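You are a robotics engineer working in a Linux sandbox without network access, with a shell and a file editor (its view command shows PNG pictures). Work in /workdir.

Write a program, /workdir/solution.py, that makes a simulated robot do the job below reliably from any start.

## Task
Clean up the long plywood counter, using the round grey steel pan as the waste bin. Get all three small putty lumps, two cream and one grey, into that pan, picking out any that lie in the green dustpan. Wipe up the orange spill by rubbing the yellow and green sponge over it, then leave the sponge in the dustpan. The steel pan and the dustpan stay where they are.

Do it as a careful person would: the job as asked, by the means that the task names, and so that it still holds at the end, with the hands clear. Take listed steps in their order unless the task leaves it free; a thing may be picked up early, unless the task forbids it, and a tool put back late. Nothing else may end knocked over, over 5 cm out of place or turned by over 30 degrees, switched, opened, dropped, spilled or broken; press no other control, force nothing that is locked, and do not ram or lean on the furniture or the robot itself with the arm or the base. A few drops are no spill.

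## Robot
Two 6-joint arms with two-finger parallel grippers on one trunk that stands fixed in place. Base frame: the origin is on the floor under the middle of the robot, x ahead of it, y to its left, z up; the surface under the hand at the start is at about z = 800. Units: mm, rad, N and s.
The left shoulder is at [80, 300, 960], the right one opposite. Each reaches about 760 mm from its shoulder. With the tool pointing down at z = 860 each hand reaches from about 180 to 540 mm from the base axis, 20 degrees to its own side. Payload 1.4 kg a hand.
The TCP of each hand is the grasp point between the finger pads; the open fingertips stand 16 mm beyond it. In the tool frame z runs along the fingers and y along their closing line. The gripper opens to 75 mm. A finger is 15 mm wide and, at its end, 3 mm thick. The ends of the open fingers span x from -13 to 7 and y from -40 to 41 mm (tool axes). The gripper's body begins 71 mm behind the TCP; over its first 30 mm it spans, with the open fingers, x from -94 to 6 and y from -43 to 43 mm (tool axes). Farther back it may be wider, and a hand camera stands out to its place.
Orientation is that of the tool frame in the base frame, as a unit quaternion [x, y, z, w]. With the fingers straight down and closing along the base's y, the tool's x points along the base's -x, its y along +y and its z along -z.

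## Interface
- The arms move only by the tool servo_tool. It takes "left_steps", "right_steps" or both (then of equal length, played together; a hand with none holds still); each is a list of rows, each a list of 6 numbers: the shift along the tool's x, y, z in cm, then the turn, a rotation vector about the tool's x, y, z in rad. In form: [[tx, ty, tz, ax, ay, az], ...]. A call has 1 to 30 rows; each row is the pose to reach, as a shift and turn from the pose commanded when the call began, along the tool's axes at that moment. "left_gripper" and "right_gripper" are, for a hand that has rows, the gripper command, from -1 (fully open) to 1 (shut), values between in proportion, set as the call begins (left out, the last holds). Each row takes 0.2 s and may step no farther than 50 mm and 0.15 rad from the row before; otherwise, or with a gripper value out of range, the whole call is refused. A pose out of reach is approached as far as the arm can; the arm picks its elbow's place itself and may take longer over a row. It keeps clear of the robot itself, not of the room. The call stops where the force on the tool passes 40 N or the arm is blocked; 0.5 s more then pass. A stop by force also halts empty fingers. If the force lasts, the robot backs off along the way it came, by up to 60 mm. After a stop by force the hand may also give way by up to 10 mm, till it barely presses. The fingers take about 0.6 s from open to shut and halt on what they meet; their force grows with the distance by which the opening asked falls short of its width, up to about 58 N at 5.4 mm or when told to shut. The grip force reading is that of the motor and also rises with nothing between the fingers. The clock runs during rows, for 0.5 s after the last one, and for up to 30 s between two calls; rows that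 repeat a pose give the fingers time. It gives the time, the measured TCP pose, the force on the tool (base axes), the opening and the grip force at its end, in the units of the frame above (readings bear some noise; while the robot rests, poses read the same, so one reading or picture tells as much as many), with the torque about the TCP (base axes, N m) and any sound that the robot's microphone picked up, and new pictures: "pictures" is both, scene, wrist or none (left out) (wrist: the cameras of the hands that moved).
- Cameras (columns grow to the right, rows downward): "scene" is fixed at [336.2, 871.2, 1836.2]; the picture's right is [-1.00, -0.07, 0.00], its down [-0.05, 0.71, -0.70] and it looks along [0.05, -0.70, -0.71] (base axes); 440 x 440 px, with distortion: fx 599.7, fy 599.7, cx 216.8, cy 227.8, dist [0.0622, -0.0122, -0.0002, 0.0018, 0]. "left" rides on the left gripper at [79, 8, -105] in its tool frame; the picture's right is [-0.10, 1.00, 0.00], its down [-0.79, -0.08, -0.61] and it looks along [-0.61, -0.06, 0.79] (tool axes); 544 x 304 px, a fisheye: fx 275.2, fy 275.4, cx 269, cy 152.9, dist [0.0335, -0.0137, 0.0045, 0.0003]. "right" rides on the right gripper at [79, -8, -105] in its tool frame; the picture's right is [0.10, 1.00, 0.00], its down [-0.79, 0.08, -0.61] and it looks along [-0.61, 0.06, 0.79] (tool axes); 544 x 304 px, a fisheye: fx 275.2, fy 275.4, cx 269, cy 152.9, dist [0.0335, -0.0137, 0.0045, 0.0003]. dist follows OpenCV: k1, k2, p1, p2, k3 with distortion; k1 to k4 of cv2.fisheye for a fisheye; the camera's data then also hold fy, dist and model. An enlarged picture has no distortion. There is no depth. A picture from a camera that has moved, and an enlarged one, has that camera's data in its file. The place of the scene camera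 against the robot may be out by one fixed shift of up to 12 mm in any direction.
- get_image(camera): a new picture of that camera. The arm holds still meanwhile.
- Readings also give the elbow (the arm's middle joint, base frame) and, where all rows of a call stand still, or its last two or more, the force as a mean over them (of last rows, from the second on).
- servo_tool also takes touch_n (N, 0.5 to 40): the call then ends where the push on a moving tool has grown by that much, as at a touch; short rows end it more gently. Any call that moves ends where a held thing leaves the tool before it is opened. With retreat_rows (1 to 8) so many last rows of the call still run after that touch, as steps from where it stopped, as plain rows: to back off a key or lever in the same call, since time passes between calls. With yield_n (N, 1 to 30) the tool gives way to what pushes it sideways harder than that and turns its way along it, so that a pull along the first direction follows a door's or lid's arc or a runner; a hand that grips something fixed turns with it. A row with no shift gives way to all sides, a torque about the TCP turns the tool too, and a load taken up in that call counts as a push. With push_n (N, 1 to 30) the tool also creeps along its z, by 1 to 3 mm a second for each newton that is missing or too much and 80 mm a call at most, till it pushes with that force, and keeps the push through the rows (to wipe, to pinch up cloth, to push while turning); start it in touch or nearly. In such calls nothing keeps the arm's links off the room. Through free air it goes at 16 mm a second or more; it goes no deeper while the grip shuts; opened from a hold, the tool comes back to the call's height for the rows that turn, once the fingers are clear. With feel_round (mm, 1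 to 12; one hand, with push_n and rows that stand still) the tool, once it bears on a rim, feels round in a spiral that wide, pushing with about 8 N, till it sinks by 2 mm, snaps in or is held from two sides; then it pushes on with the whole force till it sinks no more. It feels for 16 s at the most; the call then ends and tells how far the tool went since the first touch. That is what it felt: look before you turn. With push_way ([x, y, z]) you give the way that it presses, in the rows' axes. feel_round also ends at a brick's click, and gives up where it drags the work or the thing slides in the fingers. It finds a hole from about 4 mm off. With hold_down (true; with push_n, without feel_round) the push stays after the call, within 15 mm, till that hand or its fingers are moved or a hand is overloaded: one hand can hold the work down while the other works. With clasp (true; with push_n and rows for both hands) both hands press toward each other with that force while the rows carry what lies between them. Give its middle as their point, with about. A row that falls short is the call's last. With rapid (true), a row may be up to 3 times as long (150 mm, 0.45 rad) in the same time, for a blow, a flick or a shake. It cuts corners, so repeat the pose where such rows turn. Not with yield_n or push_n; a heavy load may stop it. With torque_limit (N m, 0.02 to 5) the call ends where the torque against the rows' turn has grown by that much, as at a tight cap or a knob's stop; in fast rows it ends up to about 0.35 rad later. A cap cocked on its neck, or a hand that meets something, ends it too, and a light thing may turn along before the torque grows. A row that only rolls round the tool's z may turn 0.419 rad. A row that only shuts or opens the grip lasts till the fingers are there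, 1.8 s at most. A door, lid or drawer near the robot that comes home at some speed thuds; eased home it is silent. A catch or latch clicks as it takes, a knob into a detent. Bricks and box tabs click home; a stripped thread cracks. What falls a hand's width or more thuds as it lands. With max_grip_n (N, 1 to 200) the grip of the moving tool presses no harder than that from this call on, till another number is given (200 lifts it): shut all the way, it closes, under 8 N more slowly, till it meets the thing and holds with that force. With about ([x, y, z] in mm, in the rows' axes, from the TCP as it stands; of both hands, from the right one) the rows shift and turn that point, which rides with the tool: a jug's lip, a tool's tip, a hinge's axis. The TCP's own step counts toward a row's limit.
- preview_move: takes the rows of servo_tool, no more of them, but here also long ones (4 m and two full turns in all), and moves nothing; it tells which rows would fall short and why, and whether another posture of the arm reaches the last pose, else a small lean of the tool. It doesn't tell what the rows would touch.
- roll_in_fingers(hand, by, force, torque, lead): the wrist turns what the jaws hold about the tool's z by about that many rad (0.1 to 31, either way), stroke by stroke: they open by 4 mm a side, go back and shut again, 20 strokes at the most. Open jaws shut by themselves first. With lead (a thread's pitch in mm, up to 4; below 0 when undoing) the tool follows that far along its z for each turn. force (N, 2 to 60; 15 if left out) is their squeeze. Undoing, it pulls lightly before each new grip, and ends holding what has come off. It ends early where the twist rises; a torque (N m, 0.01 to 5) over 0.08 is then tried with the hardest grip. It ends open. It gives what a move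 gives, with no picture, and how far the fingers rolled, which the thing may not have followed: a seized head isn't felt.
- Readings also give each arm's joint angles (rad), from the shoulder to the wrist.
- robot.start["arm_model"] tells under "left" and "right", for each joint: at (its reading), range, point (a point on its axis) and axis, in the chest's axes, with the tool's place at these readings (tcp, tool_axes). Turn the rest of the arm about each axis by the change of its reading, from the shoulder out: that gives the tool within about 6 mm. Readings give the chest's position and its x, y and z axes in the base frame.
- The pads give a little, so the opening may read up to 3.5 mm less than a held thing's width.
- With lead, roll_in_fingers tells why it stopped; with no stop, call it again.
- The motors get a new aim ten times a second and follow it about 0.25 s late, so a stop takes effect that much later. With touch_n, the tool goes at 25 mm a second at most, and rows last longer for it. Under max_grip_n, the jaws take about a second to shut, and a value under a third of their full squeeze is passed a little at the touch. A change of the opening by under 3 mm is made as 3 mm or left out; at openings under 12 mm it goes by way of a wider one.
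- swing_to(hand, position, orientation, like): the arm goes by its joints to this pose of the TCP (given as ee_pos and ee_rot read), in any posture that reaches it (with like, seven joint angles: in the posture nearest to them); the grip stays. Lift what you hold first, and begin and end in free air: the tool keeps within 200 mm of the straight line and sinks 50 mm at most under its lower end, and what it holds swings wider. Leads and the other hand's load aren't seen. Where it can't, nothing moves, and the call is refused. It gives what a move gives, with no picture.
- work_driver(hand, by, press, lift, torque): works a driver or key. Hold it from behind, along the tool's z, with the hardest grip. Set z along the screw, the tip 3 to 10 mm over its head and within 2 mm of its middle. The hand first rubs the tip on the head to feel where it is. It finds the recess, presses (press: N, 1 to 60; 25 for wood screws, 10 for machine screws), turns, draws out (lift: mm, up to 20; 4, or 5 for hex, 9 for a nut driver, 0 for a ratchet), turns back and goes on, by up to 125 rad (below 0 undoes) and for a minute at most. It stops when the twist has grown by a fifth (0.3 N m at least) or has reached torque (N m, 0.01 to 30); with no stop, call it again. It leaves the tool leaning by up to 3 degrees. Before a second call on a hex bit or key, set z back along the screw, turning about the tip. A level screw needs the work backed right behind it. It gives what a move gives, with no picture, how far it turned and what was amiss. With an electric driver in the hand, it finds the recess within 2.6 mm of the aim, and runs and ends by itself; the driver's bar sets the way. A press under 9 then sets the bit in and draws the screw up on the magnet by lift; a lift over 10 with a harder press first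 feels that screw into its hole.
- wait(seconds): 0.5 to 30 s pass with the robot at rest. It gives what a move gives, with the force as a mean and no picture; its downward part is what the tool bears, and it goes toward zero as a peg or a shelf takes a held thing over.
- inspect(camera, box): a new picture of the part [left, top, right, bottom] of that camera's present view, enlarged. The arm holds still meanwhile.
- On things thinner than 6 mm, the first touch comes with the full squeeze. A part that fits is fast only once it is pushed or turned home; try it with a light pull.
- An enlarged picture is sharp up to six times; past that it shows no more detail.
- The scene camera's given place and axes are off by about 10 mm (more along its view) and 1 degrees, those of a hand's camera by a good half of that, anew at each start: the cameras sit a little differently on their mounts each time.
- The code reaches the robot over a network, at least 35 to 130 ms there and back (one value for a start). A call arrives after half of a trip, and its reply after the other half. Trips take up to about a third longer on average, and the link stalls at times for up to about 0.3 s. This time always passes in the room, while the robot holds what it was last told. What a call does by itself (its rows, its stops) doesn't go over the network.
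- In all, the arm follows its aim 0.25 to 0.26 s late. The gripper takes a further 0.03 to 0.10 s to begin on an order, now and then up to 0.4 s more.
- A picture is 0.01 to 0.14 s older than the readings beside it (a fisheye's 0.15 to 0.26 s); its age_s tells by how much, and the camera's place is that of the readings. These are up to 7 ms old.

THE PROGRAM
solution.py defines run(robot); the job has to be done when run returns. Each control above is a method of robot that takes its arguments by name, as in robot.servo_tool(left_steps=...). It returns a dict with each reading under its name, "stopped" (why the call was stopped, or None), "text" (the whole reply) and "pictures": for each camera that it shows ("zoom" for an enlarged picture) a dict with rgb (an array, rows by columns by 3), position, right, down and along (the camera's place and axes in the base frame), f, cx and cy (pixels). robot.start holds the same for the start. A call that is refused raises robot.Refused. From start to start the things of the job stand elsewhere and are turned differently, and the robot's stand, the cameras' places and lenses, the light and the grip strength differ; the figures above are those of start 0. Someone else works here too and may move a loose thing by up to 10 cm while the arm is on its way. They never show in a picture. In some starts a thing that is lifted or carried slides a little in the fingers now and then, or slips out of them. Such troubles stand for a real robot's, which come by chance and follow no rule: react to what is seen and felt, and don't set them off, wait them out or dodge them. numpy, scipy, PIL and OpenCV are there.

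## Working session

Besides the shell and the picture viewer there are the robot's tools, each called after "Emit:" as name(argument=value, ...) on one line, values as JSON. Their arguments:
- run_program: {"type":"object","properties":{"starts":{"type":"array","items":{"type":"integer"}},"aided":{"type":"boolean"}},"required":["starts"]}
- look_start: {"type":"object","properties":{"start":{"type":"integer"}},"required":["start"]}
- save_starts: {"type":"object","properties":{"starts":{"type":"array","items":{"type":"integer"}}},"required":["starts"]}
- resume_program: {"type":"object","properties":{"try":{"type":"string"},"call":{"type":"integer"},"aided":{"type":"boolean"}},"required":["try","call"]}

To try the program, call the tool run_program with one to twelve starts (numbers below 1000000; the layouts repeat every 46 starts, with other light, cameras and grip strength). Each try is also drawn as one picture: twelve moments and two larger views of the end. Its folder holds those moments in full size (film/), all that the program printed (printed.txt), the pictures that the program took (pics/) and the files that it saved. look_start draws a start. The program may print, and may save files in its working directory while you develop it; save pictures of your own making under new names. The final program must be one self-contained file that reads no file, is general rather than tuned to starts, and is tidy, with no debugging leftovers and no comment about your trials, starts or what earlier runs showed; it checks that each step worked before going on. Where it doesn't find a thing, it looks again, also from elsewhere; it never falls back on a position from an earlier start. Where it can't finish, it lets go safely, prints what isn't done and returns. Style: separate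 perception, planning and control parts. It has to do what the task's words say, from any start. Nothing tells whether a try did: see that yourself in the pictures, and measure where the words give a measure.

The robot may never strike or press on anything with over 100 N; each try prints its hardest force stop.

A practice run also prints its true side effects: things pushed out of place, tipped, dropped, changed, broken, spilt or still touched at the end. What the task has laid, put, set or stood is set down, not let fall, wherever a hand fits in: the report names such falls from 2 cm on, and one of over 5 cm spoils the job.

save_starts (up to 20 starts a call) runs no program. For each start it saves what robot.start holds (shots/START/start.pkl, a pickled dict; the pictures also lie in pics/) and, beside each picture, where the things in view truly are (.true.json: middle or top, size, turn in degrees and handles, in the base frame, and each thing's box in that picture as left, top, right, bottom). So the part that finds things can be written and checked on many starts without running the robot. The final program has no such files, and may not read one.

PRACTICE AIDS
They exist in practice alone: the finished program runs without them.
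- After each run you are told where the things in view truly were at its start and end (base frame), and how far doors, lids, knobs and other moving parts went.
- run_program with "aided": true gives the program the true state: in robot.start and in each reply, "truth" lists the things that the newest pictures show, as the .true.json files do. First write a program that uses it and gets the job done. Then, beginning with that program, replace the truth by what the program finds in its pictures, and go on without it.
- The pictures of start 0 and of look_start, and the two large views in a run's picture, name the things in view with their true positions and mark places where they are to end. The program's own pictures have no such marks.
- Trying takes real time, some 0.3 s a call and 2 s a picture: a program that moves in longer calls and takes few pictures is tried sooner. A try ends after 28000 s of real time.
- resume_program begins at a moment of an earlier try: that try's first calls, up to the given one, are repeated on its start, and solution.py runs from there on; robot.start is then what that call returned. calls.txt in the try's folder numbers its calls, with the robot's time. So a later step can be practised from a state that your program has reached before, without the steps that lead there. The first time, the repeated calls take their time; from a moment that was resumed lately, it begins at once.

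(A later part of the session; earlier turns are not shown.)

```bash
cd /workdir; cat src/a_geometry.py src/b_vision.py
```

```text
"""Clean up a counter: putty lumps into the steel pan, wipe the spill, sponge into the dustpan.

Parts: geometry, perception, planning, control, job.  Units are mm, rad, N and s.
"""
from contextlib import suppress
from dataclasses import dataclass, field, replace
from functools import lru_cache
from itertools import combinations, product, starmap

import cv2
import numpy as np
from scipy import ndimage
from scipy.optimize import least_squares
from scipy.spatial import cKDTree
from scipy.spatial.transform import Rotation

# =====================================================================================
# Geometry: poses, the arm and the hand
# =====================================================================================

TABLE_Z = 800.0
UP = np.array([0.0, 0.0, 1.0])
SIDES = {"left": 1.0, "right": -1.0}
MAX_GAP = 75.0

ARM_BASE = np.array([60.0, 300.0, 960.0])
SHOULDER_OUT, UPPER_ARM, FOREARM, WRIST_LINK, ELBOW_CRANK = 20.0, 264.0, 252.3, 74.0, 0.2405
WRIST_TO_TCP = np.array([44.0, 0.0, 166.3])
JOINT_LOW = np.array([-1.9, -0.6, 0.3, -1.47, -1.4, -1.98])
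JOINT_HIGH = np.array([1.9, 1.9, 2.7, 1.47, 1.4, 1.98])


def turn(rotvec):
    return Rotation.from_rotvec(rotvec).as_matrix()


def rotvec_of(matrix):
    return Rotation.from_matrix(matrix).as_rotvec()


def heading(angle):
    return np.array([np.cos(angle), np.sin(angle), 0.0])


def attitude(yaw=0.0, pitch=0.0, lean=0.0):
    """Fingers down, then leaned along their closing line, pitched forward about it, and yawed."""
    return Rotation.from_euler("xyz", [lean, -pitch, yaw]).as_matrix() @ np.diag([-1.0, 1.0, -1.0])


@dataclass
class Pose:
    p: np.ndarray
    R: np.ndarray

    def __post_init__(self):
        self.p = np.asarray(self.p, float)

    def __matmul__(self, other):
        return Pose(self.p + self.R @ other.p, self.R @ other.R)

    def inverse(self):
        return Pose(-self.R.T @ self.p, self.R.T)

    def apply(self, points):
        return points @ self.R.T + self.p

    def shifted(self, shift):
        return Pose(self.p + shift, self.R)

    def offset_by(self, error):
        """This pose with a shift (error[:3]) and a turn about its origin (error[3:]), in base axes."""
        return Pose(self.p + error[:3], turn(error[3:]) @ self.R)

    def error_to(self, other):
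        return np.r_[other.p - self.p, rotvec_of(other.R @ self.R.T)]


def descend(cost, start, steps, halvings=3):
    """Pattern search: the (cost, values) of a local minimum near the start."""
    values, steps = np.array(start, float), np.array(steps, float)
    least = cost(values)
    for _ in range(halvings + 1):
        for _ in range(12):
            before = values
            for move in np.vstack([np.diag(steps), -np.diag(steps)])[np.r_[steps, steps] > 0]:
                trial = cost(values + move)
                if trial < least:
                    least, values = trial, values + move
            if values is before:
                break
        steps /= 2
    return least, values


def arm_base(side):
    return ARM_BASE * [1.0, SIDES[side], 1.0]


def joints_for(side, pose):
    """Joint angles (swivel, shoulder, elbow, wrist pitch, wrist yaw, roll); beyond reach the arm points at the pose."""
    wrist = pose.p - pose.R @ WRIST_TO_TCP - arm_base(side)
    swivel = np.arctan2(wrist[1], wrist[0])
    out, across, z = heading(swivel), heading(swivel + np.pi / 2), pose.R[:, 2]
    link = np.arctan2(z @ out, z[2]) % (2 * np.pi)
    r = wrist @ out - SHOULDER_OUT - WRIST_LINK * np.sin(link)
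    h = wrist[2] - WRIST_LINK * np.cos(link)
    bend = np.arccos(np.clip((r * r + h * h - UPPER_ARM ** 2 - FOREARM ** 2) / (2 * UPPER_ARM * FOREARM), -1, 0.99))
    shoulder = np.arctan2(r, h) - np.arctan2(FOREARM * np.sin(bend), UPPER_ARM + FOREARM * np.cos(bend))
    elbow = bend + ELBOW_CRANK
    x0 = np.cos(link) * out - np.sin(link) * UP
    roll = np.arctan2(-x0 @ pose.R[:, 1], x0 @ pose.R[:, 0])
    return np.array([swivel, shoulder, elbow, link - shoulder - elbow, np.arcsin(z @ across), roll])


def pose_for(side, joints):
    swivel, shoulder, elbow, pitch, yaw, roll = joints
    out, across = heading(swivel), heading(swivel + np.pi / 2)

    def ray(angle):
        return np.sin(angle) * out + np.cos(angle) * UP

    link = shoulder + elbow + pitch
    wrist = (arm_base(side) + SHOULDER_OUT * out + UPPER_ARM * ray(shoulder)
             + FOREARM * ray(shoulder + elbow - ELBOW_CRANK) + WRIST_LINK * ray(link))
    z = np.cos(yaw) * ray(link) + np.sin(yaw) * across
    x = turn(z * roll) @ ray(link + np.pi / 2)
    R = np.column_stack([x, np.cross(z, x), z])
    return Pose(wrist + R @ WRIST_TO_TCP, R)


def within_reach(side, pose):
    return pose_for(side, np.clip(joints_for(side, pose), JOINT_LOW, JOINT_HIGH))


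def box_corners(xs, ys, zs):
    return np.array(list(product(xs, ys, zs)), float)


def fill_solid(corners, spacing=12.0):
    """Points along every chord of a convex solid: they cover its edges and faces."""
    chords = [np.linspace(a, b, int(np.linalg.norm(b - a) / spacing) + 2) for a, b in combinations(corners, 2)]
    points = np.vstack([corners] + chords)
    return points[np.unique(np.round(points / spacing * 1.5), axis=0, return_index=True)[1]]


def ring(radius, z, count=48):
    return np.array([radius * heading(angle) + z * UP for angle in np.arange(count) * 2 * np.pi / count])


@lru_cache(maxsize=None)
def finger_solids(gap):
    """The two blades and their carriages, as points in tool axes; profiles are (x, z, thickness)."""
    blade = [(7, 16, 3), (-6, 16, 3), (7, -62, 26), (-64, -62, 26)]
    carriage = [(-94, -55, 26), (-52, -44, 20), (8, -62, 26), (8, -85, 26), (-94, -85, 26)]

    def corners(profile, sign):
        return np.array([(x, sign * (gap / 2 + out), z) for x, z, thick in profile for out in (0, thick)])

    return [fill_solid(corners(profile, sign), spacing)
            for profile, spacing in ((blade, 8.0), (carriage, 16.0)) for sign in (-1, 1)]


HAND_FRAME = fill_solid(box_corners((-96, 11), (-52, 52), (-105, -66)), 16.0)
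HAND_CAMERA = fill_solid(np.vstack([box_corners((66, 91), (-20, 20), (-125, -98)),
                                    box_corners([0], [0], (-140, -110))]), 16.0)
HAND_WRIST = np.vstack([ring(65, z, 16) for z in (-130, -160, -190, -220)]) - [44, 0, 0]
HAND_BULK = np.vstack([HAND_FRAME, HAND_CAMERA, HAND_WRIST])


def hand_points(gap):
    return np.vstack(finger_solids(round(gap)) + [HAND_BULK])


# The things' own frames lie in the middle of their undersides, x along their length.

@dataclass(eq=False)
class Thing:
    kind: str
    pose: Pose
    size: np.ndarray
    solids: list
    shell: np.ndarray
    cap: list = field(default_factory=list)

    @property
    def points(self):
        return self.pose.apply(self.shell)

    @property
    def middle(self):
        return self.pose.apply(self.size * UP / 2)

    @property
    def yaw(self):
        return np.arctan2(self.pose.R[1, 0], self.pose.R[0, 0])

    def at(self, pose):
        return replace(self, pose=pose)


def lying(x, y, yaw=0.0, floor=TABLE_Z):
    return Pose([x, y, floor], turn(UP * yaw))


BALL = np.vstack([ring(np.cos(a), np.sin(a), 16) for a in np.linspace(-1.4, 1.4, 7)])


def lump_model(kind, length):
    size = length * np.array([1.0, 0.55, 0.4])
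    shell = (BALL + UP) * size / 2
    return Thing(kind, lying(0, 0), size, [shell], shell)


def sponge_model(width, height):
    bevelled = ((45, width / 2 - 5), (40, width / 2))
    block = fill_solid(np.vstack([box_corners((-x, x), (-y, y), (0, height)) for x, y in bevelled]))
    top = np.vstack([block * [1, 1, 0] + UP * z for z in (height - 8, height)])
    return Thing("sponge", lying(0, 0), np.array([90.0, width, height]), [block], block, [top])


def pan_model():
    wall = np.vstack([ring(61 + 8 * z / 51, z, 72) for z in np.linspace(0, 51, 8)])
    return Thing("pan", lying(0, 0), np.array([138.0, 138.0, 51.0]), [np.vstack([ring(61, 0), ring(69, 51)])], wall,
                 [ring(69, 51)])


def dustpan_model():
    """Its origin is on its floor where things lie safely; the lip is toward +x and the handle toward -x."""
    side = np.array([(-86, 116, 0), (-86, 116, 58), (-13, 118, 53), (133, 122, 0)], float)
    sides = [side, side * [1, -1, 1]]
    back = np.vstack([box_corners([-86], (-116, 116), (0, 58)), box_corners([-72], (-116, 116), [58])])
    handle = box_corners((-210, -80), (-12, 12), (40, 62))
    shell = np.vstack([fill_solid(part, 7.0) for part in sides + [back, handle]])
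    return Thing("dustpan", lying(0, 0), np.array([219.0, 240.0, 58.0]),
                 [fill_solid(np.vstack(sides), 40.0), fill_solid(handle, 30.0)], shell)


PAN, DUSTPAN = pan_model(), dustpan_model()
SPONGES = [sponge_model(60, 32), sponge_model(32, 60)]  # lying flat, and standing on a long edge
PAN_FLOOR, DUSTPAN_FLOOR = TABLE_Z + 3, TABLE_Z + 4


def in_pan(pan, points, margin=0.0):
    return np.linalg.norm((points - pan.pose.p)[..., :2], axis=-1) < pan.size[0] / 2 - margin


def in_dustpan(dustpan, points, margin=0.0):
    x, y, _ = np.moveaxis(dustpan.pose.inverse().apply(points), -1, 0)
    return (x > margin - 86) & (x < 133 - margin) & (abs(y) < 120 - margin)


# =====================================================================================
# Perception: hand cameras, and where they truly are over the counter
# =====================================================================================

CELL = 2.0
GRID_X, GRID_Y = np.arange(200.0, 900.0, CELL), np.arange(-640.0, 640.0, CELL)
GRID = np.stack(np.meshgrid(GRID_X, GRID_Y, [TABLE_Z], indexing="ij"), -1)[:, :, 0].astype(np.float32)
SURELY_COUNTER = (GRID[..., 0] > 360) & (GRID[..., 0] < 840)
FINGERTIPS = np.array([[7.0, -39.0, 16.0], [7.0, 39.0, 16.0]])
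HOME = np.array([397.0, 300.0, 886.0])
ERROR_SCATTER = np.array([1.2] * 3 + [0.006] * 3)


def blur(image, sigma):
    return cv2.GaussianBlur(np.asarray(image, np.float32), (0, 0), sigma)


def masked_blur(image, weight, sigma):
    return blur(image * weight, sigma) / (blur(weight, sigma) + 1e-6)


def disc(radius):
    return cv2.getStructuringElement(cv2.MORPH_ELLIPSE, (2 * radius + 1, 2 * radius + 1))


def grow(mask, radius):
    return cv2.dilate(mask.astype(np.uint8), disc(radius)) > 0


def shrink(mask, radius):
    return cv2.erode(mask.astype(np.uint8), disc(radius), borderValue=0) > 0


def log_colour(rgb, sigma):
    """Per pixel: log brightness, warmth (red over blue) and greenness."""
    r, g, b = np.moveaxis(np.log(blur(rgb, sigma) + 4), -1, 0)
    return np.stack([(r + g + b) / 3, r - b, g - (r + b) / 2], -1)


def camera_pose(picture):
    u, _, v = np.linalg.svd(np.column_stack([picture["right"], picture["down"], picture["along"]]))
    return Pose(picture["position"], u @ v)


class Lens:
    """A hand camera's fisheye lens."""

    def __init__(self, picture):
        self.focal = np.array([picture["f"], picture["fy"]], np.float32)
        self.centre = np.array([picture["cx"], picture["cy"]], np.float32)
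        self.series = [float(k) for k in picture["dist"]]
        self.shape = picture["rgb"].shape[:2]
        self.rays = self._rays(np.stack(np.meshgrid(*map(np.arange, self.shape[::-1])), -1))

    def _stretch(self, angle):
        square, k = angle * angle, self.series
        return 1 + square * (k[0] + square * (k[1] + square * (k[2] + square * k[3])))

    def project(self, points):
        radius = np.hypot(points[..., 0], points[..., 1]) + 1e-6
        angle = np.minimum(np.arctan2(radius, points[..., 2]), 1.5)
        return points[..., :2] * (angle * self._stretch(angle) / radius)[..., None] * self.focal + self.centre

    def _rays(self, pixels):
        xy = (pixels - self.centre) / self.focal
        radius = angle = np.hypot(xy[..., 0], xy[..., 1]) + 1e-9
        for _ in range(6):
            angle = radius / self._stretch(angle)
        return np.concatenate([xy * (np.sin(angle) / radius)[..., None], np.cos(angle)[..., None]], -1)

    def silhouette(self, solids):
        """Mask of the pixels covered by convex solids, each given as points in camera axes."""
        mask = np.zeros(self.shape, np.uint8)
        for points in solids:
            cv2.fillConvexPoly(mask, cv2.convexHull(np.round(self.project(points)).astype(np.int32)), 1)
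        return mask > 0


def calibrate_mount(lens, given, pictures):
    """The camera's true pose on the hand, from where the open fingertips show in its pictures."""
    colours = [log_colour(picture["rgb"], 0.7) for picture in pictures]
    tips = []
    for tip in FINGERTIPS:
        u, v = lens.project(given.inverse().apply(tip * [0, 1.1, -2.2])).astype(int)
        alike = [np.linalg.norm((c - np.median(c[v - 4:v + 5, u - 4:u + 5], (0, 1)))[..., 1:], axis=-1) < 0.15
                 for c in colours]
        finger = cv2.morphologyEx(np.all(alike, 0).astype(np.uint8), cv2.MORPH_OPEN, np.ones((2, 2), np.uint8))
        tip_u, tip_v = lens.project(given.inverse().apply(tip)).astype(int)
        top, left = tip_v - 40, tip_u - 50
        count, labels, stats, _ = cv2.connectedComponentsWithStats(finger[top:tip_v + 80, left:tip_u + 50])
        if count < 2:
            return None
        rows, columns = np.nonzero(labels == 1 + stats[1:, cv2.CC_STAT_AREA].argmax())
        tips.append([left + columns[rows <= rows.min() + 2].mean(), top + rows.min() - 0.5])

    def misfit(error):
        seen = lens.project(given.offset_by(error).inverse().apply(FINGERTIPS))
        return np.r_[(seen - tips).ravel(), error[:3] / 7, error[3:] / 0.01]

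    fit = least_squares(misfit, np.zeros(6))
    return given.offset_by(fit.x) if np.linalg.norm(fit.fun) < 5 else None


class Eye:
    """A hand's camera; `open` are the pixels that the fingers and their load (solids in tool axes) leave free."""

    def __init__(self, lens, mount, gap, load=()):
        self.lens, self.mount = lens, mount
        solids = finger_solids(round(gap)) + [HAND_FRAME] + list(load)
        self.open = ~grow(lens.silhouette([mount.inverse().apply(solid) for solid in solids]), 4)
        self.open[[0, -1]] = self.open[:, [0, -1]] = False

    def shows(self, hand, points):
        """The share of the points that show with the hand at this pose."""
        pixels = self.lens.project((hand @ self.mount).inverse().apply(points))
        columns, rows = np.clip(pixels, 0, np.subtract(self.lens.shape[::-1], 1)).astype(int).T
        return self.open[rows, columns].mean()


class View:
    """A hand camera's picture.  `error` takes the hand's read pose to its true pose."""

    def __init__(self, side, rgb, eye, read, error):
        self.side, self.read, self.error = side, read, np.array(error, float)
        self.lens, self.mount, self.open, self.causes = eye.lens, eye.mount, eye.open, error_causes(side, read)
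        colour = log_colour(rgb, 1.0)
        ahead = self.ground()[..., 0]
        likely = self.open & (ahead > 300) & (ahead < 800) & (colour[..., 1] > 0.08) & (abs(colour[..., 2]) < 0.09)
        wood = np.median(colour[likely if likely.sum() > 500 else self.open], 0)
        self.light, self.warm, self.green = np.moveaxis(colour - wood, -1, 0)
        self.wood = self.open & (abs(self.warm) < 0.14) & (abs(self.green) < 0.05)
        self.grain = log_colour(rgb, 0.5)[..., 0]

    @property
    def hand(self):
        return self.read.offset_by(self.error)

    @property
    def camera(self):
        return self.hand @ self.mount

    def project(self, points):
        camera = self.camera
        return self.lens.project((points - camera.p.astype(points.dtype)) @ camera.R.astype(points.dtype))

    def ground(self):
        """For each pixel, where its ray meets the plane of the counter."""
        camera = self.camera
        rays = self.lens.rays @ camera.R.T
        return camera.p + rays * ((TABLE_Z - camera.p[2]) / np.minimum(rays[..., 2], -0.05))[..., None]

    def sample(self, points, *images):
        """The images' values where a 2-D array of points shows; zero outside the picture."""
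        pixels = self.project(points).astype(np.float32)
        return [cv2.remap(np.asarray(image, np.float32), pixels, None, cv2.INTER_LINEAR) for image in images]

    def footprint(self, points):
        """The length that one pixel spans on the counter at these points."""
        offset = points - self.camera.p.astype(points.dtype)
        return (offset * offset).sum(-1) / abs(offset[..., 2]) / self.lens.focal[0]

    def texture(self, sigma):
        """The wood's grain laid out on the counter's grid, and a weight for each cell."""
        grain, wood = self.sample(GRID, self.grain, shrink(self.wood, 2))
        size = self.footprint(GRID)
        valid = ((wood > 0.99) & (size < 4.5)).astype(np.float32)
        detail = masked_blur(grain, valid, 1.0) - masked_blur(grain, valid, 6.0)
        detail = 0.05 * np.tanh(detail / 0.05) * valid
        weight = valid * np.minimum(1, (1.5 / size) ** 2) * np.clip(2 * blur(valid, 2.5) - 1, 0, 1)
        return (blur(detail, sigma) if sigma else detail), weight

    def texture_jacobian(self, pattern, cells):
        """How the laid-out texture at these cells changes with `error`."""
        gx, gy = (g[cells] for g in np.gradient(pattern, CELL))
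        ray = GRID[cells] - self.camera.p
        slide = np.column_stack([gx, gy, -(gx * ray[:, 0] + gy * ray[:, 1]) / ray[:, 2]])
        return np.hstack([slide, np.cross(GRID[cells] - self.hand.p, slide)])


def error_causes(side, read):
    """The hand's error at this pose for a typical amount of each cause: offsets of joints, stand and mount."""
    def sway(pose):
        joints = joints_for(side, pose)
        return np.column_stack([pose_for(side, joints).error_to(pose_for(side, joints + step))
                                for step in 0.02 * np.eye(6)])

    home = Pose(HOME * [1, SIDES[side], 1], attitude())
    joints = sway(read) - sway(home) * np.repeat([[1], [0]], 3, 0)
    stretch = np.kron(np.eye(6, 3), 0.009 * (read.p - home.p))
    return np.hstack([joints, stretch, np.diag([1.3] * 3 + [0.008] * 3), np.kron(np.diag([1.2, 0.006]), read.R)])


def error_covariance(views):
    causes = np.vstack([np.kron([view.side == side for side in SIDES], view.causes) for view in views])
    return causes @ causes.T + np.diag(np.tile(ERROR_SCATTER ** 2, len(views)))


class Misreading:
    """Tells one hand's error in advance at any pose, from the views in which it was measured."""

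    def __init__(self, side):
        self.side, self.causes, self.errors = side, [], []

    def add(self, view):
        self.causes.append(view.causes / ERROR_SCATTER[:, None])
        self.errors.append(view.error / ERROR_SCATTER)

    def at(self, read):
        if not self.causes:
            return np.zeros(6)
        causes, errors = np.vstack(self.causes), np.concatenate(self.errors)
        amounts = np.linalg.solve(causes.T @ causes + np.eye(causes.shape[1]), causes.T @ errors)
        return error_causes(self.side, read) @ amounts


def likeness(a, b, weight):
    return (weight * a * b).sum() / np.sqrt((weight * a * a).sum() * (weight * b * b).sum() + 1e-12)


def local_likeness(a, b, weight, sigma=8):
    aa, ab, bb = (blur(weight * x, sigma) for x in (a * a, a * b, b * b))
    return ab / np.sqrt(aa * bb + 1e-12)


class Counter:
    """A map of the counter's grain, against which the hands' true poses are measured."""

    GRAIN_NOISE = 0.06
    GOOD_MATCH = 0.55

    def __init__(self, views):
        groups = [[view for view in views if view.side == side] for side in SIDES]
        for group in groups:
            self._adjust(group, (5, 5, 4, 3, 3, 2, 2, 1))
        self._adjust(views, (4, 3, 2, 1, 1, 0, 0))
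        layers = [view.texture(0) for view in views]
        total = sum(weight for _, weight in layers)
        summed = sum(detail * weight for detail, weight in layers)
        agreed = sum(weight * local_likeness(detail, (summed - detail * weight) / (total - weight + 0.05), weight)
                     for detail, weight in layers)
        self.pattern, agreement = summed / (total + 0.05), agreed / (total + 0.05)
        wood, seen = np.sum([view.sample(GRID, view.wood, view.open) for view in views], axis=(0, 3))
        wooden = GRID_X[ndimage.binary_opening(wood > 0.55 * (seen + 1), np.ones(9))]
        self.front, self.back = wooden.min(initial=380.0), wooden.max(initial=780.0)
        self.known = np.clip(2 * total, 0, 1) * (agreement > 0.3) * self.holds(GRID, 6)

    def holds(self, points, margin=0.0):
        x, y = points[..., 0], points[..., 1]
        return (x > self.front + margin) & (x < self.back - margin) & (abs(y) < GRID_Y[-1] - margin)

    def locate(self, view):
        """Correct the view's error so that its grain matches the map; tells how well.  If poorly, the error is kept."""
        guess = view.error.copy()
        prior = np.diag([1 / 5.0 ** 2] * 3 + [1 / 0.02 ** 2] * 3)
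        for sigma in (5, 4, 3, 2, 2, 1, 1, 0, 0):
            detail, weight = view.texture(sigma)
            pattern = blur(self.pattern, sigma) if sigma else self.pattern
            weight = weight * self.known
            cells = weight > 0.02
            miss = (detail - pattern)[cells]
            jacobian = view.texture_jacobian(pattern, cells)
            weighted = jacobian.T * (weight[cells] / (1 + (miss * (1 + sigma / 2) / 0.02) ** 2) / self.GRAIN_NOISE ** 2)
            view.error += np.linalg.solve(weighted @ jacobian + prior, weighted @ miss - prior @ (view.error - guess))
        match = likeness(detail, pattern, weight) if cells.sum() > 2000 else 0.0
        if match < self.GOOD_MATCH:
            view.error = guess
        return match

    def _adjust(self, views, sigmas):
        """Correct all the views' errors together, so that the grain they show coincides."""
        prior = np.linalg.inv(error_covariance(views))
        sparse = np.zeros(SURELY_COUNTER.shape, bool)
        sparse[::2, ::2] = SURELY_COUNTER[::2, ::2]
        for sigma in sigmas:
            details, weights = map(np.array, zip(*[view.texture(sigma) for view in views]))
            mean = (details * weights).sum(0) / (weights.sum(0) + 1e-6)
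            scale = 0.02 / (1 + sigma / 2)
            weights = weights / (1 + ((details - mean) / scale) ** 2)
            cells = sparse & ((weights > 0.02).sum(0) > 1)
            total = weights.sum(0)[cells]
            mean = (details * weights).sum(0) / (weights.sum(0) + 1e-6)
            hessian, gradient, coupling = np.zeros_like(prior), [], []
            for i, view in enumerate(views):
                jacobian = view.texture_jacobian(mean, cells)
                weighted = jacobian * weights[i][cells, None]
                hessian[6 * i:6 * i + 6, 6 * i:6 * i + 6] = weighted.T @ jacobian
                gradient.append(weighted.T @ (details[i] - mean)[cells])
                coupling.append(weighted / np.sqrt(total)[:, None])
            coupling = np.hstack(coupling)
            trust = 1 / (self.GRAIN_NOISE / 2) ** 2
            errors = np.concatenate([view.error for view in views])
            step = np.linalg.solve(trust * (hessian - coupling.T @ coupling) + prior,
                                   trust * np.concatenate(gradient) - prior @ errors)
            for view, change in zip(views, step.reshape(-1, 6)):
                view.error += change
```

```bash
cd /workdir; cat src/c_scene.py
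```

```text
# =====================================================================================
# Perception: the things on the counter
# =====================================================================================

MAP, MAP_CELL = GRID[::2, ::2], 2 * CELL
LOOKS = {"dustpan": ["green or black"], "pan": ["steel"], "sponge": ["yellow", "scourer or yellow"],
         "cream lump": ["cream"], "grey lump": ["grey", "dull"]}
LOOKS_IN_SHADE = {**LOOKS, "cream lump": ["cream", "putty"]}
TRACE, SPECK = 0.25, 0.09
NOTHING = np.zeros((0, 3))


def cell_of(point):
    return tuple(np.clip(np.round((point - MAP[0, 0])[:2] / MAP_CELL).astype(int), 0, np.subtract(MAP.shape[:2], 1)))


def apart(a, b):
    return np.linalg.norm((a.pose.p - b.pose.p)[:2])


def has_moved(before, now, slack=1.0):
    """Whether a plan made for the thing as it lay before no longer fits it."""
    return apart(before, now) > 12 * slack or abs(np.sin(now.yaw - before.yaw)) * now.size[0] > 14 * slack


def distance_to(points, enough):
    """For each cell of the map, how far the nearest of the points is from it, seen from above."""
    return cKDTree(points[:, :2]).query(MAP[..., :2], distance_upper_bound=enough)[0]


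def ramp(values, zero, one):
    return np.clip((values - zero) / (one - zero), 0, 1)


def tint(view, name):
    """Per pixel, how much it has the named look: about 1 where it does and 0 on bare wood."""
    light, warm, green = view.light, view.warm, view.green
    leafy, plain = ramp(green, 0.08, 0.2), ramp(abs(green), 0.16, 0.08)
    black = ramp(light, -0.4, -0.7) * ramp(warm, 0, -0.08)
    putty = shrink(plain > 0.5, 2) * ramp(light, -0.85, -0.6)
    recipes = {
        "green or black": lambda: np.maximum(leafy * ramp(warm, 0.15, 0), black),
        "scourer or yellow": lambda: leafy * np.maximum(ramp(warm, -0.35, -0.42), ramp(warm, -0.15, 0)),
        "yellow": lambda: ramp(green, 0.08, 0.16) * ramp(warm, 0, 0.2),
        "steel": lambda: plain * np.clip(-warm / 0.2, -0.5, 1.3) * ramp(light, -1.2, -0.8),
        "cream": lambda: plain * np.clip(-warm / 0.18, 0, 1.1) * ramp(light, -0.35, 0.25),
        "putty": lambda: putty * np.clip(-warm / 0.12, -0.5, 2.0),
        "grey": lambda: putty * np.clip(-warm / 0.12, -0.5, 1.2) * ramp(light, 0.25, -0.1),
        "dull": lambda: putty * np.clip((0.3 * (masked_blur(light, view.wood, 20) - light) - warm) / 0.14, -0.7, 1.6),
        "orange": lambda: plain * ramp(light, -0.6, -0.3) * np.clip(warm / 0.4, -0.3, 1.2),
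        "black": lambda: black,
        "not wood": lambda: np.max([ramp(warm, -0.13, -0.2), ramp(green, -0.025, -0.055), leafy, black], 0),
    }
    return recipes[name]().astype(np.float32)


def outline(view, pose, solids):
    to_camera = view.camera.inverse() @ pose
    return view.lens.silhouette([to_camera.apply(solid) for solid in solids])


def faces(view, thing):
    """The masks of the thing's body and, if it has one, of its top."""
    whole = outline(view, thing.pose, thing.solids)
    if not thing.cap:
        return [whole]
    cap = outline(view, thing.pose, thing.cap)
    return [whole & ~cap, cap]


def covered(view, things, margin):
    """Mask of the pixels that the things cover, with a margin in mm."""
    mask = np.zeros(view.lens.shape, bool)
    for thing in things:
        mask |= grow(outline(view, thing.pose, thing.solids), int(margin / view.footprint(thing.middle)) + 1)
    return mask


def hidden(view, points):
    """Mask of the pixels behind a dense cloud of points."""
    pixels = np.round(view.project(points)).astype(int)
    columns, rows = pixels[((pixels >= 0) & (pixels < view.lens.shape[::-1])).all(1)].T
    mask = np.zeros(view.lens.shape, bool)
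    mask[rows, columns] = True
    return shrink(grow(mask, 6), 4)


def laid_out(views, images, usable, z):
    """The images' mean over the views on the map's cells at this height, and its weight."""
    points = MAP + (UP * (z - TABLE_Z)).astype(np.float32)
    summed, total = np.zeros((2,) + MAP.shape[:2], np.float32)
    for view, image, mask in zip(views, images, usable):
        values, seen = view.sample(points, image, mask)
        weight = (seen > 0.99) * np.minimum(1, (1.5 / view.footprint(points)) ** 2)
        summed, total = summed + values * weight, total + weight
    return summed / (total + 1e-6), total


class Finder:
    """Finds things of one kind in some views, by fitting their outlines to their tint."""

    def __init__(self, looks, views, usable):
        self.views, self.usable = views, usable
        self.tints = [np.dstack([tint(view, name) for name in looks]) for view in views]

    def search(self, thing, where, count, resize=False, hints=()):
        """The likeliest places of the thing among the map's cells `where`, as (contrast, thing), best first."""
        centre = Pose(np.median(thing.solids[0], 0) * [1, 1, 0], np.eye(3))
        turns = np.radians({"pan": [0], "dustpan": (0, 180)}.get(thing.kind, (0, 90)))
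        seeds = [seed @ centre @ lying(0, 0, angle, 0) @ centre.inverse()
                 for seed in self._seeds(thing, where)[:count] for angle in turns]
        fits = [self.fit(thing.at(seed), resize) for seed in seeds + list(hints)]
        found = []
        for contrast, fit in sorted([(self.contrast(fit), fit) for fit in fits], key=lambda entry: -entry[0]):
            if where[cell_of(fit.pose.p)] and all(apart(fit, other) > 0.8 * other.size[0] for _, other in found):
                found.append((contrast, fit))
        return found

    def _seeds(self, thing, where):
        """The poses at which the thing's footprint stands out on the map, best first."""
        images = [image.mean(-1) for image in self.tints]
        mean, weight = laid_out(self.views, images, self.usable, TABLE_Z + 0.6 * thing.size[2])
        weight = np.minimum(weight, 0.5)
        half = int(np.linalg.norm(thing.shell[:, :2], axis=1).max() / MAP_CELL) + 6
        yaws = np.radians({"pan": [0], "dustpan": range(0, 360, 10)}.get(thing.kind, range(0, 180, 30)))

        def average(mask):
            kernel = mask.astype(np.float32) / mask.sum()
            summed, total = (cv2.filter2D(image, -1, kernel, borderType=cv2.BORDER_CONSTANT)
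                             for image in (mean * weight, weight))
            return summed / (total + 0.03)

        responses = []
        for yaw in yaws:
            inside = np.zeros((2 * half + 1,) * 2, np.uint8)
            for solid in thing.solids:
                cells = (solid @ turn(UP * yaw).T)[:, 1::-1] / MAP_CELL + half
                cv2.fillConvexPoly(inside, cv2.convexHull(np.round(cells).astype(np.int32)), 1)
            responses.append(average(inside) - average(grow(inside, 4) & ~grow(inside, 1)))
        response, best = np.where(where, np.max(responses, 0), -1), np.argmax(responses, 0)
        peaks = np.argwhere((response == ndimage.maximum_filter(response, half)) & (response > 0.03))
        return [lying(*MAP[cell][:2], yaws[best[cell]], thing.pose.p[2])
                for cell in sorted(map(tuple, peaks), key=lambda cell: -response[cell])]

    def _sights(self, thing):
        """For each view that shows the thing: its index, a weight, the tints on each face and those round it."""
        for i, (view, image, usable) in enumerate(zip(self.views, self.tints, self.usable)):
            size, masks = view.footprint(thing.middle), faces(view, thing)
            whole = np.any(masks, 0)
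            around = grow(whole, int(np.clip(12 / size, 4, 14))) & ~grow(whole, 1) & usable
            area = (whole & usable).sum()
            if min(area, around.sum()) > 20:
                weight = min(1, 1.5 / size) ** 2 * min(1, 1.5 * area * size ** 2 / thing.size[:2].prod())
                yield i, weight, [image[mask & usable] for mask in masks], image[around]

    def contrast(self, thing):
        """How well the thing stands out all round where it is put: about 1 at best, 0 where it does not show."""
        summed, total = 0.0, 0.1
        for _, weight, parts, around in self._sights(thing):
            on = max(part.mean() for part in parts if len(part) > 10)
            summed, total = summed + weight * (on - np.percentile(around.mean(1), 65)), total + weight
        return summed / total

    def fullness(self, thing):
        """How fully the thing has its look where it is put: 1 if it does, 0 if only in patches or at its edges."""
        sights = [(weight, parts[0].mean()) for _, weight, parts, _ in self._sights(thing)]
        level = sum(weight * on for weight, on in sights) / (sum(weight for weight, _ in sights) + 1e-6)
        return ramp(level, 0.3, 0.95)

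    def is_flat(self, thing):
        """Whether it is a mere mark on the counter: then the views agree better at that level than above it."""
        patch = np.stack(np.meshgrid(np.arange(-30.0, 31), np.arange(-30.0, 31), [0.0]), -1)[:, :, 0]
        middle = np.linalg.norm(patch, axis=-1) < 18
        sizes = [view.footprint(thing.middle) for view in self.views]

        def agreement(height):
            layers = []
            for i in np.argsort(sizes):
                view = self.views[i]
                grain, seen = view.sample(patch + thing.pose.p + UP * height, view.grain, self.usable[i])
                seen = seen > 0.99
                if sizes[i] < 2.5 and seen[middle].mean() > 0.7:
                    layers.append((masked_blur(grain, seen, 1.5) - masked_blur(grain, seen, 6), seen & middle))
            return np.mean([likeness(a, b, u & v) for (a, u), (b, v) in combinations(layers[:4], 2)] or [np.nan])

        return agreement(0) - agreement(10) > 0.22

    def fit(self, thing, resize=False):
        """The thing shifted, turned and perhaps resized so that its outline parts the tints best."""
        for step in (8.0, 4.0, 2.0):
            layers = []
            for i, weight, parts, around in self._sights(thing):
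                view, off = self.views[i], around.mean(0)
                scale = self.usable[i] * np.float32(weight * view.footprint(thing.middle) ** 2 / thing.size[:2].prod())
                lifts = [np.maximum(part.mean(0) - off, 0.1) if len(part) else 0 * off for part in parts]
                layers.append((view, [(self.tints[i] - off - lift / 2) @ lift * scale for lift in lifts]))

            def varied(x, y, yaw, growth, start=thing):
                model = lump_model(start.kind, np.clip(start.size[0] + growth, 40, 80)) if resize else start
                return model.at(lying(*(start.pose.p[:2] + [x, y]), start.yaw + yaw, start.pose.p[2]))

            def misfit(change, layers=layers):
                trial = varied(*change)
                return 5e-5 * np.hypot(*change[:2]) - sum(gain[mask].sum() for view, gains in layers
                                                          for gain, mask in zip(gains, faces(view, trial)))

            swing = 0 if thing.kind == "pan" else min(0.4, 2 * step / thing.size[0])
            thing = varied(*descend(misfit, np.zeros(4), (step, step, swing, step * resize), 2)[1])
        return thing


def find_clutter(views, counter, known):
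    """Points that fill whatever else is on the counter: where no view shows bare wood, and thin black things."""
    ground = MAP[::2, ::2]
    voxels = ground[:, :, None] + (np.arange(MAP_CELL, 150, 2 * MAP_CELL)[:, None] * UP).astype(np.float32)
    flat = voxels.reshape(len(voxels), -1, 3)
    usable = [view.open & ~covered(view, known, 14) for view in views]
    full, empty = np.zeros((2,) + voxels.shape[:3], np.float32)
    for view, mask in zip(views, usable):
        backdrop = ~counter.holds(view.ground()) & (view.light > -0.25) & (view.warm < 0)
        image = blur(tint(view, "not wood") * ~backdrop, 1.0)
        foreign, seen = (values.reshape(full.shape) for values in view.sample(flat, image, mask))
        weight = (seen > 0.99) * np.minimum(1, 3.0 / view.footprint(ground))[..., None]
        full, empty = full + weight * (foreign > 0.4), empty + weight * (foreign <= 0.4)
    taken = (full > 1.5) & (empty < 0.3 * full)
    black, _ = laid_out(views, [tint(view, "black") for view in views], usable, TABLE_Z + MAP_CELL)
    taken[..., 0] |= grow(black > 0.4, 1)[::2, ::2]
    labels, _ = ndimage.label(taken & counter.holds(voxels, 6), np.ones((3, 3, 3)))
    parts = [voxels[box][labels[box] == i + 1]
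             for i, box in enumerate(ndimage.find_objects(labels)) if box[2].start == 0]
    return np.vstack([NOTHING] + [part for part in parts if np.ptp(part[:, :2], axis=0).max() > 95])


def find_spill(views, counter, known, earlier, specks):
    """The map's cells that are stained orange: the largest patch or, once the spill is known, any trace of it."""
    usable = [view.open & ~covered(view, known, 10) for view in views]
    mean, weight = laid_out(views, [tint(view, "orange") for view in views], usable, TABLE_Z)
    seen = (weight > 0.1) & counter.holds(MAP, 6)
    stain = masked_blur(mean, seen, 1.0)
    if len(earlier):
        distance = distance_to(earlier, 70)
        around = seen & (distance < 70)
        excess = stain - (np.percentile(stain[around], 40) if around.any() else 0)
        stained = around & (excess > np.where(distance < 20, TRACE, 0.5))
        if specks:
            stained |= grow(seen & (distance < 8) & (stain - masked_blur(mean, seen, 5.0) > SPECK), 1)
    else:
        labels, _ = ndimage.label(seen & (stain > 0.5))
        stained = labels == 1 + np.bincount(labels.ravel(), minlength=2)[1:].argmax()
    return MAP[stained] if stained.sum() >= 5 else NOTHING


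class Scene:
    """What is known of the things on the counter.  `lumps` are those not in the pan yet, `binned` those put there."""

    LUMPS = {"cream lump": (2, 58.0), "grey lump": (1, 36.0)}
    LIKELY = {"dustpan": 0.45, "pan": 0.45, "sponge": 0.33, "cream lump": 0.25, "grey lump": 0.12}
    LIKELY_IN_SHADE = {**LIKELY, "cream lump": 0.14, "grey lump": 0.07}
    SURE = {"cream lump": 0.4, "grey lump": 0.5}

    def __init__(self, counter):
        self.counter = counter
        self.area = self.free = counter.holds(MAP, 10) & (MAP[..., 0] < counter.back - 30) & (abs(MAP[..., 1]) < 500)
        self.pan = self.dustpan = self.sponge = None
        self.lumps, self.binned, self.missed, self.marks = [], [], [], []
        self.spill = self.first_spill = self.clutter = NOTHING

    @property
    def things(self):
        return [thing for thing in [self.pan, self.dustpan, self.sponge] + self.lumps + self.binned if thing]

    def lumps_out(self, kind):
        return self.LUMPS[kind][0] - sum(lump.kind == kind for lump in self.binned)

    def unseen(self):
        """The names of the things of the job whose place is not known."""
        known = {"pan": self.pan, "dustpan": self.dustpan, "sponge": self.sponge, "spill": len(self.first_spill)}
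        for kind in self.LUMPS:
            known[kind] = sum(lump.kind == kind for lump in self.lumps) >= self.lumps_out(kind)
        return [name for name, thing in known.items() if not thing]

    def lumps_binned(self):
        return not self.lumps and all(self.lumps_out(kind) <= 0 for kind in self.LUMPS)

    def spill_gone(self):
        return len(self.first_spill) > 0 and len(self.spill) == 0

    def sponge_stowed(self):
        return bool(self.sponge and self.dustpan and in_dustpan(self.dustpan, self.sponge.pose.p, 35))

    def misses_at(self, thing):
        return sum(apart(thing, other) < 20 for other in self.missed)

    def take(self, thing):
        self.lumps = [lump for lump in self.lumps if lump is not thing]
        if thing is self.sponge:
            self.sponge = None

    def lay(self, thing):
        """Note a thing that has left the fingers."""
        if thing.kind == "sponge":
            self.sponge = thing
        elif self.pan and in_pan(self.pan, thing.middle, 15):
            self.binned.append(thing)

    def update(self, views):
        """Find everything afresh."""
        self.dustpan = self._find(views, [DUSTPAN], self.dustpan, [])
        self.pan = self._find(views, [PAN], self.pan, [self.dustpan])
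        self.sponge = self._find(views, SPONGES, self.sponge, [])
        known = [thing for thing in (self.dustpan, self.pan, self.sponge) if thing]
        self.update_spill(views)
        self.clutter = find_clutter(views, self.counter, known)
        walls = np.vstack([self.clutter] + [thing.points for thing in known])
        self.free = self.area & (distance_to(walls[walls[:, 2] < TABLE_Z + 60], 20) > 12)
        self.lumps, self.marks = [], []
        if self.pan:
            self.free &= ~in_pan(self.pan, MAP)
            for kind in self.LUMPS:
                self._find_lumps(views, kind)

    def update_spill(self, views, specks=False):
        known = [thing for thing in (self.dustpan, self.pan, self.sponge) if thing]
        self.spill = find_spill(views, self.counter, known, self.first_spill, specks)
        if len(self.first_spill) == 0:
            self.first_spill = self.spill

    def find_again(self, thing, view):
        """The thing as this view shows it, or None: where it was, unless it shows much better nearby."""
        finder = self._finder([view], thing, [self.pan, self.sponge] + self.lumps, LOOKS_IN_SHADE)
        seen = finder.fit(thing)
        contrast = finder.contrast(seen)
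        if contrast < 0.7:
            near = (self.free if thing.kind in self.LUMPS else self.area) & (distance_to(thing.pose.p[None], 120) < 120)
            best = max(finder.search(thing, near, 2), key=self._trust, default=None)
            if best and self._trust(best) > max(contrast + 0.2, 0.4):
                contrast, seen = best
        return self.on_floor(seen) if contrast > self.LIKELY_IN_SHADE[thing.kind] else None

    def on_floor(self, thing):
        """The thing lying on the counter or, where that is under it, in the dustpan."""
        inside = thing.kind not in ("pan", "dustpan") and self.dustpan and in_dustpan(self.dustpan, thing.pose.p)
        return thing.at(lying(*thing.pose.p[:2], thing.yaw, DUSTPAN_FLOOR if inside else TABLE_Z))

    def best_fit(self, view, guesses):
        """Of some guesses at how one thing lies, the one that the view bears out best, fitted to it."""
        finder = self._finder([view], guesses[0], [])
        return max(map(finder.fit, guesses), key=finder.contrast)

    def _trust(self, find):
        """A find's contrast; that of a lump counts for less where a try has missed or the counter bears a flat mark."""
        contrast, thing = find
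        doubts = sum(apart(thing, other) < 20 for other in self.missed + self.marks)
        return contrast * 0.55 ** (doubts if thing.kind in self.LUMPS else 0)

    def _finder(self, views, thing, others, looks=LOOKS):
        """A finder for the thing that leaves out what lies beside the counter and what other things hide."""
        others = [other for other in others if other and other is not thing]
        clutter = self.clutter if thing.kind in self.LUMPS else NOTHING
        usable = [view.open & (thing.kind == "sponge" or self.counter.holds(view.ground(), 2))
                  & ~covered(view, others, 7) & ~hidden(view, clutter) for view in views]
        return Finder(looks[thing.kind], views, usable)

    def _find(self, views, models, before, others):
        """The one thing of a kind, in whichever of its ways of lying it shows best."""
        finder, found = self._finder(views, models[0], others), []
        hints = [lying(*before.pose.p[:2], before.yaw)] if before else []
        for model in models:
            found += finder.search(model, self.area & self.counter.holds(MAP, model.size[1] / 4), 3, hints=hints)
        contrast, thing = max(found, key=lambda entry: entry[0], default=(0, None))
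        return self.on_floor(thing) if contrast > self.LIKELY[models[0].kind] else None

    def _find_lumps(self, views, kind):
        """As many lumps as are still out, and any other that shows plainly."""
        count, length = self.LUMPS[kind]
        model = lump_model(kind, length)
        finder = self._finder(views, model, [self.pan, self.sponge] + self.lumps)
        finds = finder.search(model, self.free, 8, count > 1)
        if kind == "grey lump":  # print on the wood and the edges of black things are somewhat grey too
            finds = [(contrast * finder.fullness(lump), lump) for contrast, lump in finds]
        likely = [find for find in finds if find[0] > self.LIKELY[kind]]
        self.marks += [lump for contrast, lump in likely if contrast < self.SURE[kind] and finder.is_flat(lump)]
        likely.sort(key=self._trust, reverse=True)
        self.lumps += [self.on_floor(find[1]) for rank, find in enumerate(likely[:count])
                       if rank < self.lumps_out(kind) or self._trust(find) > self.SURE[kind]]
```

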